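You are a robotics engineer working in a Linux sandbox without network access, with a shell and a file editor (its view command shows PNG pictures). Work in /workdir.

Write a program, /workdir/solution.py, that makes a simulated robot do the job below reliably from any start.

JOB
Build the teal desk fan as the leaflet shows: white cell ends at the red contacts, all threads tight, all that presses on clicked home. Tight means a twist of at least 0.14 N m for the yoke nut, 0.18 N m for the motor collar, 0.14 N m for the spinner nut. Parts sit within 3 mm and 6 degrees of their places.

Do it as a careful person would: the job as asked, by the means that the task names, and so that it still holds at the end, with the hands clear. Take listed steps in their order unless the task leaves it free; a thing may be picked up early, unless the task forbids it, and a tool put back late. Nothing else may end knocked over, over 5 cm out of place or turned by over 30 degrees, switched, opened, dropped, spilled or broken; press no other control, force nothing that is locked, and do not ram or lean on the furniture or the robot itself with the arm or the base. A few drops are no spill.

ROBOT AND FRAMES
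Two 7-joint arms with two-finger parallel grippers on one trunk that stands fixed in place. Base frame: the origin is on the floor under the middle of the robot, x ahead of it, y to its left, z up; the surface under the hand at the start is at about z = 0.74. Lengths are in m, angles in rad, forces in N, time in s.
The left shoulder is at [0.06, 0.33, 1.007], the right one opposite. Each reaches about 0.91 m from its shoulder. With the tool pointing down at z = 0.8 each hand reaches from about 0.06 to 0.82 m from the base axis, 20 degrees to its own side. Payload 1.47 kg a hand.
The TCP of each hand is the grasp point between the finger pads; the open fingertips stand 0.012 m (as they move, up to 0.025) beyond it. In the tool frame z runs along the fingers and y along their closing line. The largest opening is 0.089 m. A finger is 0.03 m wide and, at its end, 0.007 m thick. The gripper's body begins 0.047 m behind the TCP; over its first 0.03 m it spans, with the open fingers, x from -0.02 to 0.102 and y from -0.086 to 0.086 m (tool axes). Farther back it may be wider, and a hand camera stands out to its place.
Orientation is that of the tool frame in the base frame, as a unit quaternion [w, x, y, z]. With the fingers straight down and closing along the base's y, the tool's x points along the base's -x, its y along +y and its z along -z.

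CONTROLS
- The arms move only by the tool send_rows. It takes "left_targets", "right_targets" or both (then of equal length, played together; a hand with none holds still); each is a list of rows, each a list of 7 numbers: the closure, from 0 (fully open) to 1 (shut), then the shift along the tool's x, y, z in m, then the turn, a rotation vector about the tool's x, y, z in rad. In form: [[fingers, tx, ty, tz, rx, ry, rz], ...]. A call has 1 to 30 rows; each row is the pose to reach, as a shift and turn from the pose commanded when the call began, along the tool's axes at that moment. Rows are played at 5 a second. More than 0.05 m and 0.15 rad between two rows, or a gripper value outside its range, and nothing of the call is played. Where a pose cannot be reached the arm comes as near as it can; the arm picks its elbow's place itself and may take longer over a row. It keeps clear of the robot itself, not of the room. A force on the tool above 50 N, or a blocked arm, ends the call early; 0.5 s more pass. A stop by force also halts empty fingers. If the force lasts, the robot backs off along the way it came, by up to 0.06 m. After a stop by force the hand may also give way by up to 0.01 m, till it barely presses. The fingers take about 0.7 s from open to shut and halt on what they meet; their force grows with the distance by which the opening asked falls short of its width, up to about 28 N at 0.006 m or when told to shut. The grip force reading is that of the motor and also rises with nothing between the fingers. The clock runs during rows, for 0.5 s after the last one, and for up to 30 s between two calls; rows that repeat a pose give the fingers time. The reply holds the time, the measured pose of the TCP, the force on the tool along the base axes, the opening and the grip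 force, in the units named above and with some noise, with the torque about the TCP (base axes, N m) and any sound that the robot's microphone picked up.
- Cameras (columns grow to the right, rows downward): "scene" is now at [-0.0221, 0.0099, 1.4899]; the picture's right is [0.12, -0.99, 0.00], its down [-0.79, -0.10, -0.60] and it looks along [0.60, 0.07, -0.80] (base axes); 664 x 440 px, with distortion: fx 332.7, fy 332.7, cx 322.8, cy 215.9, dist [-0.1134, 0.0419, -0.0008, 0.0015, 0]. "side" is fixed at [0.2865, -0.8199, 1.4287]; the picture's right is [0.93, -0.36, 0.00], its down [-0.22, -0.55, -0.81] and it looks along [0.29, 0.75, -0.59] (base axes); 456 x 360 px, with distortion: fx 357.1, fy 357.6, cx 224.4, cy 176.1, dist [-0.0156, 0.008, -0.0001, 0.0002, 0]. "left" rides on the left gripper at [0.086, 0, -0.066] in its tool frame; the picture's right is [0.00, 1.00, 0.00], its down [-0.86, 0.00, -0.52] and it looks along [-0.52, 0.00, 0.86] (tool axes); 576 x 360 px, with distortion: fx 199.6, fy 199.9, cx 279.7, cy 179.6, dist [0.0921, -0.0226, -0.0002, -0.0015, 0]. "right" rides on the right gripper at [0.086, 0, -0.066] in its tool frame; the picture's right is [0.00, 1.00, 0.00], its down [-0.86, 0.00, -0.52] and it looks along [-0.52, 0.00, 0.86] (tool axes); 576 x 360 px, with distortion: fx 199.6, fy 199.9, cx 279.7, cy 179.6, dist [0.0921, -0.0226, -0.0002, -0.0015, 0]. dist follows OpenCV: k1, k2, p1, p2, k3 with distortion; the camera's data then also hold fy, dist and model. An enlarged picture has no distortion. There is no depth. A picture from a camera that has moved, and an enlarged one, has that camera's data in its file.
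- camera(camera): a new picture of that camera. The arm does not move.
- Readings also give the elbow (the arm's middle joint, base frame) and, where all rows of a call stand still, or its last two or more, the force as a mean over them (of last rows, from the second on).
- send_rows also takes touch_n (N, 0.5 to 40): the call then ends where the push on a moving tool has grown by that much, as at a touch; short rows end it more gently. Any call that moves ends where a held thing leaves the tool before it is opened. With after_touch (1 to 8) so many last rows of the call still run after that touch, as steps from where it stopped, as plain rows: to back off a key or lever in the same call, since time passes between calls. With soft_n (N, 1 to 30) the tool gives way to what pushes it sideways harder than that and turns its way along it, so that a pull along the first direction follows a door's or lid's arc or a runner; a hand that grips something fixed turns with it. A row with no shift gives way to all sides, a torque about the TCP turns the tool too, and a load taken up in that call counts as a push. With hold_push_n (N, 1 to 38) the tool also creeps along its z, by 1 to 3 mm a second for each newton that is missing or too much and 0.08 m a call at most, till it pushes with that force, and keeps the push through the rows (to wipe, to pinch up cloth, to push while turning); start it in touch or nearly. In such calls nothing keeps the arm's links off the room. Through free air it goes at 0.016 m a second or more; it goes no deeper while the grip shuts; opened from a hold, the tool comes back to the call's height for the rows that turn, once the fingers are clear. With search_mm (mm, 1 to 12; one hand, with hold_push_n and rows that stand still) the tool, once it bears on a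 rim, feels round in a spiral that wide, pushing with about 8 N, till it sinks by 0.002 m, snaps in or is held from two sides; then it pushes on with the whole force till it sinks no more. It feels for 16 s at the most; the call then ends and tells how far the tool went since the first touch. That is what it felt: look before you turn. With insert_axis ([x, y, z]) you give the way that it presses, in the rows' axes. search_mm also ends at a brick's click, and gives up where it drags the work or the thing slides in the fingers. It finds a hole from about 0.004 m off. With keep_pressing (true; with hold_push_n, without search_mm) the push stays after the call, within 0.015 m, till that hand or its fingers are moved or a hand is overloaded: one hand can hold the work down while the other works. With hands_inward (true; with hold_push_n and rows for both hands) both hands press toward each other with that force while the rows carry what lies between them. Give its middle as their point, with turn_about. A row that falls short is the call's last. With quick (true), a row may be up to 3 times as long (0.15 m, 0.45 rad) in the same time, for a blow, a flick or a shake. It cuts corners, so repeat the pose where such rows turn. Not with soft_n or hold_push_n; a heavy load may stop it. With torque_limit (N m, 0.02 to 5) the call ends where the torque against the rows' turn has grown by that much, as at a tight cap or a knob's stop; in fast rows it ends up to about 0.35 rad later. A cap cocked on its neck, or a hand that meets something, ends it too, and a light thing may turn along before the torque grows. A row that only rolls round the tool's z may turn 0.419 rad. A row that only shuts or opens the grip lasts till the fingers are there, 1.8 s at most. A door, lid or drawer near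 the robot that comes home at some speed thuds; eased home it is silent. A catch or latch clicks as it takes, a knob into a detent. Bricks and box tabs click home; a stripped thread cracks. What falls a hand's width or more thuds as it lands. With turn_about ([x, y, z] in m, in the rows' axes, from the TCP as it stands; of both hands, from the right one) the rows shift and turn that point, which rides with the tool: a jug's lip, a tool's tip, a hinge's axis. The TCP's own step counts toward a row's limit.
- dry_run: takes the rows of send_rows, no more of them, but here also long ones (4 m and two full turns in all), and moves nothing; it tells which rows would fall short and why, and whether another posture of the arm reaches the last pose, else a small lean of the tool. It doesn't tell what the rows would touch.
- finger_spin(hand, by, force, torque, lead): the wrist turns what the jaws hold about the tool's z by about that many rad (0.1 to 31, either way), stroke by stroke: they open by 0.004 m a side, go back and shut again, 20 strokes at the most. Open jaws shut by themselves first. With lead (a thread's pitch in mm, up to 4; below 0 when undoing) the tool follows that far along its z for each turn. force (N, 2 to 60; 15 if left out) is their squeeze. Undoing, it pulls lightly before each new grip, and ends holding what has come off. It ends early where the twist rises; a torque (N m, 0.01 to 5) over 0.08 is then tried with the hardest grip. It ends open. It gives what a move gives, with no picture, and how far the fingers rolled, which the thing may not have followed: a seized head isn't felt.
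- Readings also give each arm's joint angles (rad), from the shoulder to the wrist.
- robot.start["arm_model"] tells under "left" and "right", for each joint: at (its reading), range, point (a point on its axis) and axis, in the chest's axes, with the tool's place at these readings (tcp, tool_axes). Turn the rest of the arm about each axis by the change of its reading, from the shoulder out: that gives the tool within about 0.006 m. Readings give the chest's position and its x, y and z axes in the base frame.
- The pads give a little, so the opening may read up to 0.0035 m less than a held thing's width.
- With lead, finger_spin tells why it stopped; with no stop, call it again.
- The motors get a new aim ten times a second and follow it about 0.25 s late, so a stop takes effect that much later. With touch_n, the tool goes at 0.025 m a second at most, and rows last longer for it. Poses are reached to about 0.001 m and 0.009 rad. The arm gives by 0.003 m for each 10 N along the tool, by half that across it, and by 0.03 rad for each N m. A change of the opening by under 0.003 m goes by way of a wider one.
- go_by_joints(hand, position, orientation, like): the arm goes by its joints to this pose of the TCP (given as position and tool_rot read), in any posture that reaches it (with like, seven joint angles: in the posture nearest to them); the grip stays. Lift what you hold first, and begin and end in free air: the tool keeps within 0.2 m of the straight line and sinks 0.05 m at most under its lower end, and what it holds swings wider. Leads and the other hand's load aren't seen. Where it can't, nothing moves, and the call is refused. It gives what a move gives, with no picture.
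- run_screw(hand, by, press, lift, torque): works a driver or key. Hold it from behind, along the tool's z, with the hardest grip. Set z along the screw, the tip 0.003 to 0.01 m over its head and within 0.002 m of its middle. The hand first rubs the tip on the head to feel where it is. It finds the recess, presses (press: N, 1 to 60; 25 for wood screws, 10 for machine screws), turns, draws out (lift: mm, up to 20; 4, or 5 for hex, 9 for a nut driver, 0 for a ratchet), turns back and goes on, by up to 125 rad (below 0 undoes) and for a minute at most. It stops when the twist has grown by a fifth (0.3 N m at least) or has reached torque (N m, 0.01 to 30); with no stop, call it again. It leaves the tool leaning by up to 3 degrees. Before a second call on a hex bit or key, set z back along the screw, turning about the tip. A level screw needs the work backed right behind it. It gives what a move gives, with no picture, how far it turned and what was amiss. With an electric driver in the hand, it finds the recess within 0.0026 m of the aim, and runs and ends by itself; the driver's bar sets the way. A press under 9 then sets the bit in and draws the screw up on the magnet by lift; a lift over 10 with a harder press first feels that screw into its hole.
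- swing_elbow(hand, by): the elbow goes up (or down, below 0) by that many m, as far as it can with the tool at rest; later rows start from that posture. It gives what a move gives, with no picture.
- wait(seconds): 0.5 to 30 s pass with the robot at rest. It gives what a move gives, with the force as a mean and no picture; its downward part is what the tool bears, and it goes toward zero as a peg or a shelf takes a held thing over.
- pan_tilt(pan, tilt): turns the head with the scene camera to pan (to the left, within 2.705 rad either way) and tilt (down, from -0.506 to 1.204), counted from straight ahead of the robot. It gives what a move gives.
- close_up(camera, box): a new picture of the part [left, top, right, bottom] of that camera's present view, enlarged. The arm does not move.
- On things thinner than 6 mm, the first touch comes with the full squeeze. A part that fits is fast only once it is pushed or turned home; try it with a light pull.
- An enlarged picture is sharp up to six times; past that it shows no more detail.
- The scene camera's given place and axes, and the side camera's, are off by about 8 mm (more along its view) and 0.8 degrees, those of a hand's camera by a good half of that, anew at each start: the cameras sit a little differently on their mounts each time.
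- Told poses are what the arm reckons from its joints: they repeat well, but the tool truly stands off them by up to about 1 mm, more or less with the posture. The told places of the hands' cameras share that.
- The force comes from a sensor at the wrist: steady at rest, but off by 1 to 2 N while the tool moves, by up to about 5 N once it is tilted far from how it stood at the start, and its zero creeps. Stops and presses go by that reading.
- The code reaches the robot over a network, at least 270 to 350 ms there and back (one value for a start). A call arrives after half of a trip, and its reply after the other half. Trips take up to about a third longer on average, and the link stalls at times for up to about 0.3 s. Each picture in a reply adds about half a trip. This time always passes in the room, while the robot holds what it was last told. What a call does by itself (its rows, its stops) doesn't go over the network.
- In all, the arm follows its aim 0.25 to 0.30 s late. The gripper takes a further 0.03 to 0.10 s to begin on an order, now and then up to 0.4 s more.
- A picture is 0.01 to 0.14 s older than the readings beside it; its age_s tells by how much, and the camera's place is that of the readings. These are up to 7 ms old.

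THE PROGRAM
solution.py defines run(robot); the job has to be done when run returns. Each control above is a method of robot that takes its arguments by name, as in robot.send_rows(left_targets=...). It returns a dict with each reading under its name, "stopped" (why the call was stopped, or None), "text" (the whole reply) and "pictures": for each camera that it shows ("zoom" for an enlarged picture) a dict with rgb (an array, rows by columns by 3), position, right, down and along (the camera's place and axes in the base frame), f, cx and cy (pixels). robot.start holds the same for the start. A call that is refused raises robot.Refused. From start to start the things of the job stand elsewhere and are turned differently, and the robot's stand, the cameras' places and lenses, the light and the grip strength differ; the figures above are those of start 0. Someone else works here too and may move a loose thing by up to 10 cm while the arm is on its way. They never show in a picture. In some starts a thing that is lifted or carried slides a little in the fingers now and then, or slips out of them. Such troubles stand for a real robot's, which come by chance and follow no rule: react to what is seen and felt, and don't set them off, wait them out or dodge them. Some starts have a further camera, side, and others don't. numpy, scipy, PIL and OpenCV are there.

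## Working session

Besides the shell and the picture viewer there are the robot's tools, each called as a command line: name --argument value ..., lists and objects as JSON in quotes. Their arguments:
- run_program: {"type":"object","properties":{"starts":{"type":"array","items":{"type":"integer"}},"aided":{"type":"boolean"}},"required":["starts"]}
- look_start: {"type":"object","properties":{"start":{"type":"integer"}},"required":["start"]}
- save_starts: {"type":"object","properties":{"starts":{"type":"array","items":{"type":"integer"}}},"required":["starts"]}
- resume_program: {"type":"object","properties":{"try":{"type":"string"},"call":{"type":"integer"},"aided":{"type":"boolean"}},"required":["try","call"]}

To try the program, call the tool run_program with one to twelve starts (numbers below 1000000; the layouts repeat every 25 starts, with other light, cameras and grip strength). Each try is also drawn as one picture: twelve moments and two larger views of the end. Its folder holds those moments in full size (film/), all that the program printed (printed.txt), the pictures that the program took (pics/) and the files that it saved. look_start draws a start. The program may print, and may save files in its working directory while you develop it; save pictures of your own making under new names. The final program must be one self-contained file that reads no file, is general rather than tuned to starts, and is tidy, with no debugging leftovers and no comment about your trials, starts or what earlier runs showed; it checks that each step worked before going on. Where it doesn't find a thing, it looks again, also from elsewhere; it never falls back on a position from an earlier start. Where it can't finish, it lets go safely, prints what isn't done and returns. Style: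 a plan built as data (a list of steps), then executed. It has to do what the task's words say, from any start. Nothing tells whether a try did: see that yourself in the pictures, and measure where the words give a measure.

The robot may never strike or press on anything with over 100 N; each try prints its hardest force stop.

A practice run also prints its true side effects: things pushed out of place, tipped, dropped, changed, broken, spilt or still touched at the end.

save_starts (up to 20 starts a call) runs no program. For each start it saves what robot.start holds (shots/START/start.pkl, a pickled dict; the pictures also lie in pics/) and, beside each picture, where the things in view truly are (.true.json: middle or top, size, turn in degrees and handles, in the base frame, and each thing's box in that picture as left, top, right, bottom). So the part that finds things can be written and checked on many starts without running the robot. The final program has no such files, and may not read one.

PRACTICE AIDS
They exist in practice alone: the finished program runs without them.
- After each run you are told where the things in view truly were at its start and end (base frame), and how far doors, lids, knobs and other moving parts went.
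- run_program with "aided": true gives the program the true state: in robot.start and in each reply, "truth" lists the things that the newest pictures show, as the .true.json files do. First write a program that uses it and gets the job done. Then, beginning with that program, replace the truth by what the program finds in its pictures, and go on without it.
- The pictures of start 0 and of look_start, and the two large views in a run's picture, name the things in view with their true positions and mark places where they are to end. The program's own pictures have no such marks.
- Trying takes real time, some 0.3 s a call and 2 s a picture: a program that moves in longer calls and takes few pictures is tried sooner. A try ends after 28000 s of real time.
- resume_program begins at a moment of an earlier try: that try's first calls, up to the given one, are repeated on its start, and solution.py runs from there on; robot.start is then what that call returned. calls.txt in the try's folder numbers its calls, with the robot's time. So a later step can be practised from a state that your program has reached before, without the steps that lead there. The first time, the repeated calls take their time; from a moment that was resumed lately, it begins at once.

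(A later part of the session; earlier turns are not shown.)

```bash
cd /workdir/runs/029_start78; grep -n -E "STEP|TROUBLE|calibrate" log.txt | cut -c1-150 | head -40; awk '/STEP 7 /,/TROUBLE/' log.txt | grep -v press | cut -c1-170 | head -40
```

```text
2:[0 0s] === STEP 0 survey of the bench 
25:[10 9s] === STEP 1 base 
31:[19 52s] calibrate right 0.77 [ 1.05 -2.48  9.48 -6.89  6.69 -6.22] 
43:[29 75s] calibrate left 0.51 [ 0.12  3.39 10.64  4.05  0.26 -8.8 ] 
65:[72 148s] === STEP 2 weight 
83:[97 183s] === STEP 3 weight 
101:[121 219s] === STEP 4 cell 
121:[148 258s] === STEP 5 cell 
142:[175 297s] === STEP 6 dial board 
158:[199 335s] === STEP 7 shell 
262:[314 498s] TROUBLE the shell does not go home 
368:[435 671s] TROUBLE the shell does not go home 
371:[441 681s] TROUBLE something lies under the shell 
392:[473 734s] === STEP 8 knob 
408:[496 768s] === STEP 9 knob 
424:[518 801s] === STEP 10 yoke 
448:[557 864s] === STEP 11 yoke nut 
523:[654 1002s] TROUBLE the nut does not go home 
584:[732 1114s] TROUBLE the nut does not go home 
644:[809 1222s] TROUBLE the nut does not go home 
706:[888 1334s] TROUBLE the nut does not go home 
767:[966 1444s] TROUBLE the nut does not go home 
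829:[1045 1558s] TROUBLE the nut does not go home 
890:[1123 1669s] TROUBLE the nut does not go home 
952:[1203 1784s] TROUBLE the nut does not go home 
1013:[1281 1894s] TROUBLE the nut does not go home 
1072:[1358 2005s] TROUBLE the nut does not go home 
[199 335s] === STEP 7 shell 
[201 338s] CHANGES 0.90 [(635, 405, 9, 8, 55.0), (472, 332, 7, 7, 36.0), (292, 241, 56, 46, 1877.5), (410, 185, 9, 10, 70.0), (588, 180, 12, 8, 69.0), (514, 174, 16, 10, 
[203 341s] spot shell 0.57 #55
[205 346s] last look shell 0.35 0.84 [-1.11 -0.18  0.    0.    0.   -4.05] #56
[207 350s] shut shell 7.50 8.00 [0.  0.  0.1] None 
[210 354s] held shell SUNK 0.41 0.71 0.59 0.72 [ 1.01  0.51 -3.92  0.15  1.49  1.12] #57
[211 354s] locate base 0.49 0.15 [-4.14 -3.83  0.    0.    0.   -3.63] 2.88 #58
[213 361s] lower [ 0.16  0.27 16.62] [ 0.1 -0.4 -0.7] [] stopped in row 14 (left hand): the force on the tool changed by as much as was asked; the commanded pose now lies
[223 372s] height 13.12 
[223 372s] NOT HOME 13.12 [] 
[226 375s] held shell firm 0.72 0.72 0.72 0.72 [ 0.12  0.33 -0.36 -0.13  1.15  1.63] #59
[227 375s] locate base 0.56 0.13 [ -0.22  -0.04   0.     0.     0.   -15.55] 4.22 #60
[229 382s] lower [ 0.33  0.08 16.37] [0.  0.1 0. ] [] stopped in row 15 (left hand): the force on the tool changed by as much as was asked; the commanded pose now lies on
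[238 392s] height 13.27 
[238 392s] NOT HOME 13.27 [] 
[241 395s] held shell firm 0.72 0.72 0.71 0.71 [-0.05 -0.03 -0.12 -0.    0.47  1.51] #61
[242 395s] locate base 0.54 0.11 [-0.25 -0.22  0.    0.    0.   -6.64] 4.54 #62
[244 403s] lower [ 0.11  0.59 16.8 ] [ 0.1 -0.1  0. ] [] stopped in row 15 (left hand): the force on the tool changed by as much as was asked; the commanded pose now lies
[253 413s] height 13.60 
[253 413s] NOT HOME 13.60 [] 
[256 416s] held shell firm 0.71 0.71 0.71 0.71 [-0.05  0.02 -0.02 -0.01  0.81  4.81] #63
[257 416s] locate base 0.52 0.14 [ -0.09   0.25   0.     0.     0.   -14.09] 3.65 #64
[259 423s] lower [ 0.22  0.18 16.6 ] [-0.1 -0.8 -0.6] [] stopped in row 15 (left hand): the force on the tool changed by as much as was asked; the commanded pose now lies
[268 433s] height 13.40 
[268 433s] NOT HOME 13.40 [] 
[271 437s] held shell firm 0.74 0.74 0.74 0.75 [ 0.11 -0.07 -0.07  0.14  0.41 -7.71] #65
[272 437s] locate base 0.56 0.13 [ 0.59 -0.05  0.    0.    0.   14.29] 4.35 #66
[274 445s] lower [ 0.04  0.22 16.68] [ 0.  -0.3 -0.7] [] stopped in row 15 (left hand): the force on the tool changed by as much as was asked; the commanded pose now lies
[283 455s] height 13.48 
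[283 455s] NOT HOME 13.48 [] 
[286 458s] held shell firm 0.73 0.73 0.73 0.73 [-0.08  0.02 -0.07  0.08  0.18 -3.86] #67
[287 458s] locate base 0.51 0.13 [0.4  0.15 0.   0.   0.   6.44] 4.25 #68
[289 466s] lower [ 0.52  0.14 17.05] [ 0.4 -0.5  0.1] [] stopped in row 14 (left hand): the force on the tool changed by as much as was asked; the commanded pose now lies
[298 476s] height 13.45 
[298 476s] NOT HOME 13.45 [] 
[301 480s] held shell firm 0.73 0.73 0.73 0.73 [-0.    0.02  0.09  0.11 -0.52 -4.23] #69
[302 480s] locate base 0.59 0.13 [ 0.42 -0.15  0.    0.    0.    1.63] 4.22 #70
[304 487s] lower [ 0.53 -1.24 16.96] [ 0.2 -0.4 -0.3] [] stopped in row 15 (left hand): the force on the tool changed by as much as was asked; the commanded pose now lies
[313 497s] height 13.26 
[313 497s] NOT HOME 13.26 [] 
```

```bash
cd /workdir; wc -l src/*.py; ls runs | tail -15; cat dev/build.py
```

```text
   242 src/arm.py
   403 src/builder.py
   285 src/detect.py
   271 src/eyes.py
   103 src/geom.py
   149 src/grips.py
   420 src/handler.py
   145 src/parts.py
   200 src/picture.py
   210 src/shape.py
   151 src/world.py
  2579 total
025_start71
025_start72
026_start62
027_start62
028_start62
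029_start75
029_start76
029_start77
029_start78
029_start79
029_start81
029_start83
029_start84
029_start85
029_start87
import sys,re,ast
# build.py [resume=path] [until=N] [extra=file] | final
FILES=('geom','shape','parts','picture','detect','arm','world','eyes','grips','handler','builder')
src=''.join(open(f'/workdir/src/{f}.py').read() for f in FILES)
if sys.argv[1:]==['final']:
    lines=src.split('\n'); drop=set()
    for node in ast.walk(ast.parse(src)):
        if isinstance(node,ast.Expr) and isinstance(node.value,ast.Call) and getattr(node.value.func,'id','')=='trace':
            drop|=set(range(node.lineno-1,node.end_lineno))
    src='\n'.join(l for i,l in enumerate(lines) if i not in drop)
    src=re.sub(r'\n{4,}','\n\n\n',src)
    assert 'trace' not in src and 'CONFIG' not in src
else:
    cfg={k:(int(v) if v.isdigit() else v) for k,v in (a.split('=') for a in sys.argv[1:])}
    if 'resume' in cfg: cfg['resume']='/workdir/runs/'+cfg['resume']
    src+=open('/workdir/dev/hooks.py').read().replace('__CONFIG__',repr(cfg))
    if 'extra' in cfg: src+=open('/workdir/dev/'+cfg['extra']).read()
compile(src,'solution.py','exec')
open('/workdir/solution.py','w').write(src)
```

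```bash
cd /workdir/src; cat builder.py
```

```text
# --------------------------------------------------------------------------
# Building the fan
# --------------------------------------------------------------------------

SEATED = 3 * MM
SQUARE = math.radians(1.0)
MISSES = [flat_mm(1.3 * x, 1.3 * y) for x, y in ((0, 0), (-1, 0), (1, 0), (-2, 0), (0, 1), (0, -1), (2, 0))]


@dataclass(frozen=True)
class Thread:
    """A nut first bears start above its place and is down after about so many turns; the hand turns by stroke."""
    start: float = 0.0
    turns: float = 0.0
    stroke: float = 0.0
    torque: float = 0.0


@dataclass(frozen=True, eq=False)
class Step:
    """What is done with which part, the part that it goes on, and its place there.

    It first meets its host entry above that place. From view (back, up) the hand's camera sees both.
    It is pressed with up to force; to let go, each finger opens by spare. The camera keeps to the given sides.
    """
    title: str
    action: str
    shape: Shape = None
    host: str = None
    place: np.ndarray = None
    entry: float = 0.0
    view: tuple = (0.0, 0.03)
    force: float = 4.0
    click: bool = False
    spare: float = 4 * MM
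    thread: Thread = Thread()
    sides: tuple = None


class Builder(Handler):
    def __init__(self, robot):
        super().__init__(robot)
        self.robot, self.done = robot, set()

    def carry_out(self, step):
        """Tries a step, afresh after any trouble; tells whether it is done."""
        for _ in range(10):
            try:
                if self.done:
                    self.recover(step)
                getattr(self, step.action)(step)
            except (Trouble, self.robot.Refused) as trouble:
                print(f"{step.title}: {trouble}")
                trace("TROUBLE", trouble)
            if step in self.done:
                return True
        return False

    def recover(self, step):
        """Frees the hands, finds what is lost, and takes what has fallen onto other things off them."""
        for arm in self.arms:
            if arm.held:
                self.set_down(arm, self.resting_place(arm))
            self.open_up(arm)
        self.park_both()
        cones, ready = self.eyes.changes(), any(arm.calibrated for arm in self.arms)
        for part in self.world.parts.values():
            needed = part.shape is step.shape
            if part.pose is None and part.searches < ready + 3 * needed:
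                part.cones += cones * (part.searches == 0)
                self.find(part)
                part.searches += 1
            if part.pose is None and needed:
                raise Trouble(f"the {part.name} is nowhere to be seen")
        for part in self.world.loose():
            if part.fallen:
                self.fetch(part)

    def clear_hands(self):
        """Puts down what a hand holds, and takes the hands away."""
        for arm in self.arms:
            for _ in range(3):
                try:
                    if arm.held:
                        self.set_down(arm, self.resting_place(arm))
                    self.park(arm)
                    break
                except (Trouble, self.robot.Refused) as trouble:
                    print(f"clearing the {arm.side} hand: {trouble}")

    # Getting ready

    def survey(self, step):
        self.world.bench = flat(0.62, 0, TABLE_Z)
        for arm in self.arms:
            self.check(arm, arm.swing(arm.rest))
        self.eyes.find_bench()
        self.eyes.survey()
        self.done.add(step)

    def in_the_way(self, base, T):
        box = np.array([[BASE.corners.min(0), BASE.corners.max(0)]])
        return [part for part, gap in self.world.gaps(T, box, [base]).items() if gap + part.doubt < 0.022]

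    def choose_site(self, base):
        """A place for the base that both arms reach, away from the bench's edge and with little on it."""
        def cost(T):
            edge = apply(inv(self.world.bench), T[:3, 3])[0] - BENCH.corners[:, 0].min()
            things = sum(100 if part.shape is RACK else 1 for part in self.in_the_way(base, T))
            things += sum(100 * (norm(place - T[:3, 3]) < 0.06) for place in self.world.taken)
            return things + 25 * max(0, 0.19 - edge) + 60 * norm((T[:3, 3] - (0.41, 0, TABLE_Z)) * (1, 1.3, 1)) ** 2

        return min((flat(*place, -math.pi / 2) for place in grid((0.41, 0, TABLE_Z), 0.12, 0.015)), key=cost)

    def set_up(self, step):
        """Stands the base where both hands can work on it."""
        base = self.world.parts["base"]
        first, second = sorted(self.arms, key=lambda arm: norm(arm.shoulder - base.middle))
        if not first.calibrated:
            self.calibrate(first, base)
        if norm(base.pose[:3, 3] - self.site) > 0.02 or abs(yaw_of(base.pose) + math.pi / 2) > 0.1:
            T = self.choose_site(base)
            self.site = T[:3, 3]
            trace("site", self.site, [part.name for part in self.in_the_way(base, T)])
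            if not second.calibrated and second.sign * base.middle[1] > -0.1:
                self.calibrate(second, base)
            for part in self.in_the_way(base, T):
                self.fetch(part)
            self.set_down(self.bring(step, T), T)
        for arm in self.arms:
            if not arm.calibrated:
                self.calibrate(arm, base)
        base.fitted = True
        self.done.add(step)

    # Bringing a part

    def placings(self, arm, step, hold, width, T):
        """Costs and poses like T at which a hand can put a part so held, cheapest first."""
        found, alike = [], [part for part in self.world.loose() if part.shape is step.shape]
        for like in likenesses(step.shape, T):
            tool = like @ inv(hold)
            if step.sides and min(abs(wrap(yaw_of(inv(T) @ tool) - math.radians(side))) for side in step.sides) > 0.14:
                continue
            joints = arm.solve(tool)
            if joints is not None:
                room = self.world.room(arm, tool, min(OPEN, width + 4 * MM), alike)
                if min(distance + (thing.doubt if thing else FAR) for thing, distance in room.items()) > -0.5 * MM:
                    found.append((0.1 * joints[6] ** 2 + 0.3 * abs(yaw_of(tool)), like))
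        return sorted(found, key=lambda item: item[0])

    def fitting_grasps(self, parts, step, T):
        """Grasps with an upright hand after which the part can be put at T."""
        costs = {}
        upright = [part for part in parts if not toppled(part.pose)]
        for grasp in self.reachable(upright, functools.partial(named_grasps, grips=FITTING_GRIPS[step.shape])):
            arm, key = grasp.arm, (grasp.arm, grasp.hold.tobytes())
            if key not in costs:
                costs[key] = [cost for cost, _ in self.placings(arm, step, grasp.hold, grasp.width, T)]
            if costs[key]:
                grasp.cost += costs[key][0] + 0.5 * (norm(arm.pose[:3, 3] - arm.rest[:3, 3]) < 0.02)
                yield grasp

    def bring(self, step, T):
        """Picks up the step's part so that it can be put at T, after fetching it or standing it up if need be."""
        for _ in range(7):
            parts = [part for part in self.world.loose() if part.shape is step.shape]
            arm = self.pick(lambda: self.fitting_grasps(parts, step, T))
            if arm:
                return arm
            part = min(parts, key=lambda part: toppled(part.pose) + min(norm(part.middle - arm.shoulder) for arm in self.arms))
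            if not (toppled(part.pose) and self.stand_up(part)):
                self.fetch(part)
        raise Trouble(f"the {step.title} cannot be taken up")

    # Putting a part in

    def sight_up(self, arm, step):
        """Looks at the part in the hand and at its place; gives the part's pose at that place."""
        part, host = arm.held, self.world.parts[step.host]
        placings = self.placings(arm, step, arm.hold, arm.width, host.pose @ step.place)
        if not placings:
            raise Trouble(f"the {part.name} is not held so that it can be put in")
        like = placings[0][1]
        place = inv(host.pose) @ like
        self.travel(arm, like @ inv(arm.hold) @ pose((-step.view[0], 0, -step.entry - step.view[1])))
        self.feel(arm)
        picture = arm.photo(bounds(host.shape, host.pose, 10 * MM))
        picture.screen(part.shape, arm.pose @ arm.hold)
        sight = self.eyes.locate(host, picture)
        if sight.agreement < AGREED - 0.1:
            self.set_down(arm, self.resting_place(arm))
            self.park(arm)
            self.eyes.find_fan()
            raise Trouble(f"the {host.name} is not where it was")
        self.world.move_fan(host, sight.pose)
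        return host.pose @ place

    def offers(self, step):
        """Lowers the step's part onto its place; each further time it is lifted and aimed a little differently."""
        arm, tried = self.bring(step, self.world.parts[step.host].pose @ step.place), []
        for _ in MISSES:
            T = self.sight_up(arm, step) @ flat(yaw=step.thread.stroke / 2)
            goal = max((T @ inv(arm.hold) @ miss for miss in MISSES),
                       key=lambda aim: min([0.9 * MM] + [norm((aim - other)[:3, 3]) for other in tried]))
            tried.append(goal)
            above = raised(goal, step.entry + 0.6 * step.view[1])
            self.check(arm, arm.follow(above, raised(goal, step.entry + 4 * MM)))
            arm.tare()
            heights = [step.thread.start + k * MM for k in (5.7, 4.2, 3.2, 2.2)]
            reply = arm.follow(*(raised(goal, h) for h in heights if h < step.entry + 4 * MM), touch_n=3, step=2 * MM)
            trace("lower", (arm.pose - goal)[:3, 3] * 1000, arm.force, arm.sounds, reply["stopped"])
            self.check_hold(arm, reply)
            yield arm, T, goal
            trace("NOT HOME", (arm.pose - goal)[2, 3] * 1000, arm.sounds)
            self.check(arm, arm.follow(raised(arm.aim, (above - arm.aim)[2, 3])))
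        raise Trouble(f"the {arm.held.name} does not go home")

    def press(self, arm, goal, force, click=False):
        """Presses down little by little, up to a force or a click; gives the height above the goal."""
        for _ in range(60):
            height = (arm.pose - goal)[2, 3]
            if arm.push > force or height < -SEATED or click and arm.clicked and height < SEATED:
                break
            self.check(arm, arm.follow(raised(arm.aim, -0.7 * MM - 0.1 * MM * max(0, arm.push))))
            trace("press", (arm.aim - goal)[2, 3] * 1000, (arm.pose - goal)[:3, 3] * 1000, arm.force, arm.sounds)
        trace("height", height * 1000)
        return height

    def holds_fast(self, arm):
        """Tries with a light pull whether the part has caught."""
        here = arm.eased
        arm.follow(*[raised(here, 2.5 * MM)] * 3)
        fast = arm.push < -2.2
        trace("pull", arm.push, (arm.pose - here)[2, 3] * 1000, arm.sounds)
        arm.follow(here)
        return fast

    def finish(self, arm, step, T):
        """Lets go of the part at T and looks that it has stayed there."""
        part = arm.held
        arm.follow(arm.eased)
        part.fitted = True
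        self.done.add(step)
        self.let_go(arm, T, step.spare)
        sight = self.eyes.locate(part, arm.photo(bounds(part.shape, T, 15 * MM)))
        trace("after", part.name, twist(inv(self.world.parts[step.host].pose) @ sight.pose) * 1000, arm.sounds)
        if sight.agreement > AGREED and norm((sight.pose - T)[:3, 3]) < 5 * MM:
            part.pose = sight.pose
        elif sight.agreement < AGREED - 0.25:
            self.done.remove(step)
            part.lose()
            raise Trouble(f"the {part.name} has not stayed in its place")

    def put_in(self, step):
        """Lays a part into its place, and presses it until it clicks if it is one that does."""
        for arm, T, goal in self.offers(step):
            height = self.press(arm, goal, step.force, step.click)
            if height < SEATED and (arm.clicked or self.holds_fast(arm) if step.click else height > -SEATED):
                return self.finish(arm, step, T)

    # Threads

    def stroke(self, arm, T, angle):
        """Turns the nut in the hand about the axis of T; tells how far it went before the twist rose."""
        start = arm.aim
        on_axis = norm((T - start)[:2, 3]) < 0.1 * MM and tilt_of(start @ DOWN) < 1e-4
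        turns = [angle] if on_axis else np.linspace(0, angle, int(angle / 0.13) + 2)[1:]
        reply = arm.follow(*(turned_about(T, -turn, start) for turn in turns), torque_limit=0.09)
        trace("stroke", angle, (arm.pose @ arm.hold - T)[:3, 3] * 1000, arm.force, arm.twist, arm.gap * 1000, arm.sounds, reply["stopped"])
        self.check_hold(arm, reply)
        return yaw_of(inv(start) @ arm.pose) if reply["stopped"] else angle

    def grip_anew(self, arm, grip):
        """Opens the fingers, turns the hand back to the pose grip, and bears lightly on the nut again."""
        back = grip @ flat(yaw=yaw_of(inv(grip) @ arm.aim))
        self.check_hold(arm, arm.follow(arm.eased, arm.width + 8 * MM, back, grip, 0.0, raised(grip, -1.2 * MM)))

    def tighten(self, arm, stroke, torque):
        """Turns on slowly until the twist reaches the torque; tells whether it does so within the stroke."""
        for _ in range(int(stroke / 0.84)):
            if arm.twist > torque - 0.02:
                return True
            on = raised(arm.aim, -1.5 * MM * (arm.push < 5)) @ flat(yaw=0.84)
            reply = arm.follow(on, roll=0.035, torque_limit=torque - arm.twist)
            trace("tighten", torque, yaw_of(inv(on) @ arm.pose) + 0.84, arm.push, arm.twist, arm.gap * 1000, arm.sounds, reply["stopped"])
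            if "torque" in str(reply["stopped"]):
                return True
            self.check(arm, reply)
        return False

    def run_down(self, arm, thread, T):
        """Turns a nut stroke by stroke, and gently where it is due to be down; tells whether it is tight.

        It aims well over the torque asked for, and less far over it if the fingers slip on the nut.
        """
        grip = tool_down(*T[:2, 3], arm.pose[2, 3], heading_of(arm.aim))
        left, margin = thread.turns * 2 * math.pi - 0.5, 0.065
        while left > -(thread.turns + 1) * math.pi:
            height, angle = arm.pose[2, 3], min(left, thread.stroke) if left > 0 else thread.stroke
            turned = self.stroke(arm, T, angle)
            left -= max(turned, 0.1)
            grip = raised(grip, arm.pose[2, 3] - height)
            self.grip_anew(arm, grip)
            if turned < angle or -0.11 < left <= 0:
                if self.tighten(arm, thread.stroke, thread.torque + margin):
                    return True
                left, margin = left - thread.stroke, max(0.035, margin - 0.015)
                self.grip_anew(arm, grip)
        return False

    def screw_on(self, step):
        """Sets a nut on its thread, runs it down and tightens it."""
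        for arm, T, goal in self.offers(step):
            if self.press(arm, goal, 3) < step.thread.start + SEATED:
                if self.run_down(arm, step.thread, T):
                    return self.finish(arm, step, T)
                if self.holds_fast(arm):
                    print(f"Not done: the {step.title} is on its thread but does not get tight.")
                    return self.finish(arm, step, T)

    def yoke_askew(self, clips):
        """How far the yoke is turned on the shell, as the scene camera shows it by its clips."""
        shell, axis = self.world.parts["shell"], self.world.parts["yoke"].pose
        self.park_both()
        picture = self.eyes.scene.photo(np.vstack([bounds(part.shape, part.pose, 0.02) for part in self.world.fan()]))
        starts = (turned_about(axis, turn, shell.pose) for turn in np.arange(-0.75, 0.2, 0.15))
        seen = max((self.eyes.locate(shell, picture, T) for T in starts), key=lambda sight: sight.agreement)
        if seen.agreement < AGREED - 0.1:
            return 0.0
        self.world.move_fan(shell, turned_about(axis, yaw_of(inv(shell.pose) @ seen.pose), shell.pose))
        first, second = (self.eyes.locate(clip, picture, seen.pose @ inv(shell.pose) @ clip.pose) for clip in clips)
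        x, y = (inv(seen.pose) @ (first.pose - second.pose))[:2, 3]
        return wrap(math.atan2(y, x), math.pi) if min(first.agreement, second.agreement) > AGREED - 0.1 else 0.0

    def square_up(self, step):
        """Tightening turns the yoke in its play. The fingers, shutting round a clip, bring it back."""
        yoke, clips = self.world.parts["yoke"].pose, [part for part in self.world.fan() if part.shape is CLIP]
        for _ in range(3):
            askew = self.yoke_askew(clips)
            trace("askew", math.degrees(askew))
            if abs(askew) < SQUARE:
                break
            grasps = self.reachable(clips, functools.partial(named_grasps, grips=FITTING_GRIPS[CLIP]))
            outer = [grasp for grasp in grasps if norm((grasp.tool - yoke)[:2, 3]) > norm((grasp.part.pose - yoke)[:2, 3])]
            grasp = min(outer, key=lambda grasp: grasp.cost)
            arm, clip, gap = grasp.arm, grasp.part, grasp.width + 18 * MM
            self.travel(arm, grasp.lookout)
            sight = self.eyes.locate(clip, arm.photo(bounds(CLIP, clip.pose, 0.02)))
            if sight.agreement < AGREED:
                raise Trouble(f"the {clip.name} is not where it was")
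            square = turned_about(yoke, -askew, sight.pose)
            tool, clip.pose = square @ inv(clip.pose) @ grasp.tool, square
            self.check(arm, arm.follow(gap, backed(tool, grasp.depth + 8 * MM)))
            if not arm.follow(tool, touch_n=5)["stopped"]:
                arm.follow(grasp.width - 3 * MM, tool, tool)
                trace("squared", arm.gap * 1000, arm.force, arm.sounds)
            self.check(arm, arm.follow(gap, backed(tool, grasp.depth + 0.025)))
        self.done.add(step)


# --------------------------------------------------------------------------
# The plan, in the leaflet's order
# --------------------------------------------------------------------------

PLAN = [
    Step("survey of the bench", "survey"),
    Step("base", "set_up", BASE),
    *(Step("weight", "put_in", WEIGHT, "base", flat_mm(51.8 * k, 14, 4), 8 * MM, spare=1.7 * MM) for k in BOTH),
    *(Step("cell", "put_in", CELL, "base", flat_mm(0, y, 7.6), 14 * MM, force=22, click=True, spare=1.7 * MM)
      for y in CELL_ROWS),
    Step("dial board", "put_in", BOARD, "base", flat_mm(0, -42, 8), 6 * MM, force=14, click=True),
    Step("shell", "put_in", SHELL, "base", flat_mm(0, 0, 7), 37 * MM, (0.09, 0.03), force=14, click=True),
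    *(Step("knob", "put_in", KNOB, "shell", flat_mm(22 * k, -42, 28), 13 * MM, force=6, click=True) for k in BOTH),
    Step("yoke", "put_in", YOKE, "shell", flat_mm(0, 14, 27.3), 24 * MM),
    Step("yoke nut", "screw_on", NUT, "shell", flat_mm(0, 14, 32.9), 18 * MM, sides=(90, 270),
         thread=Thread(start=8 * MM, turns=6, stroke=1.7, torque=0.14)),
    Step("drum", "put_in", DRUM, "yoke", flat_mm(0, 0, 65.8), 47 * MM, (0.05, 0.02)),
    *(Step("clip", "put_in", CLIP, "yoke", flat_mm(76 * k, 0, 105.5), 9 * MM, force=10, click=True) for k in BOTH),
    Step("motor", "put_in", MOTOR, "drum", flat_mm(0, 0, 3.5), 18 * MM, (0.0, 0.04)),
    Step("motor collar", "screw_on", COLLAR, "motor", flat_mm(0, 0, 9.8), 46 * MM, (0.02, 0.02),
         thread=Thread(start=6.5 * MM, turns=3, stroke=2.8, torque=0.18)),
    Step("impeller", "put_in", IMPELLER, "motor", flat_mm(0, 0, 27.5), 29 * MM, (0.06, 0.03)),
    Step("spinner nut", "screw_on", SPINNER, "motor", flat_mm(0, 0, 46.5), 10 * MM,
         thread=Thread(start=5.5 * MM, turns=6, stroke=2.8, torque=0.14)),
    Step("yoke square on the shell", "square_up"),
    Step("grille", "put_in", GRILLE, "drum", flat_mm(0, 0, 47.5), 18 * MM, (0.07, 0.03), force=14, click=True),
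    Step("cap", "put_in", CAP, "grille", flat_mm(0, 0, 26.2), 7 * MM, force=10, click=True),
]


def run(robot):
    builder = Builder(robot)
    try:
        for step in PLAN:
            if not builder.carry_out(step):
                break
    finally:
        builder.clear_hands()
        missing = [step.title for step in PLAN if step not in builder.done]
        print("Not done: " + ", ".join(missing) + "." if missing else "All steps are done.")
```

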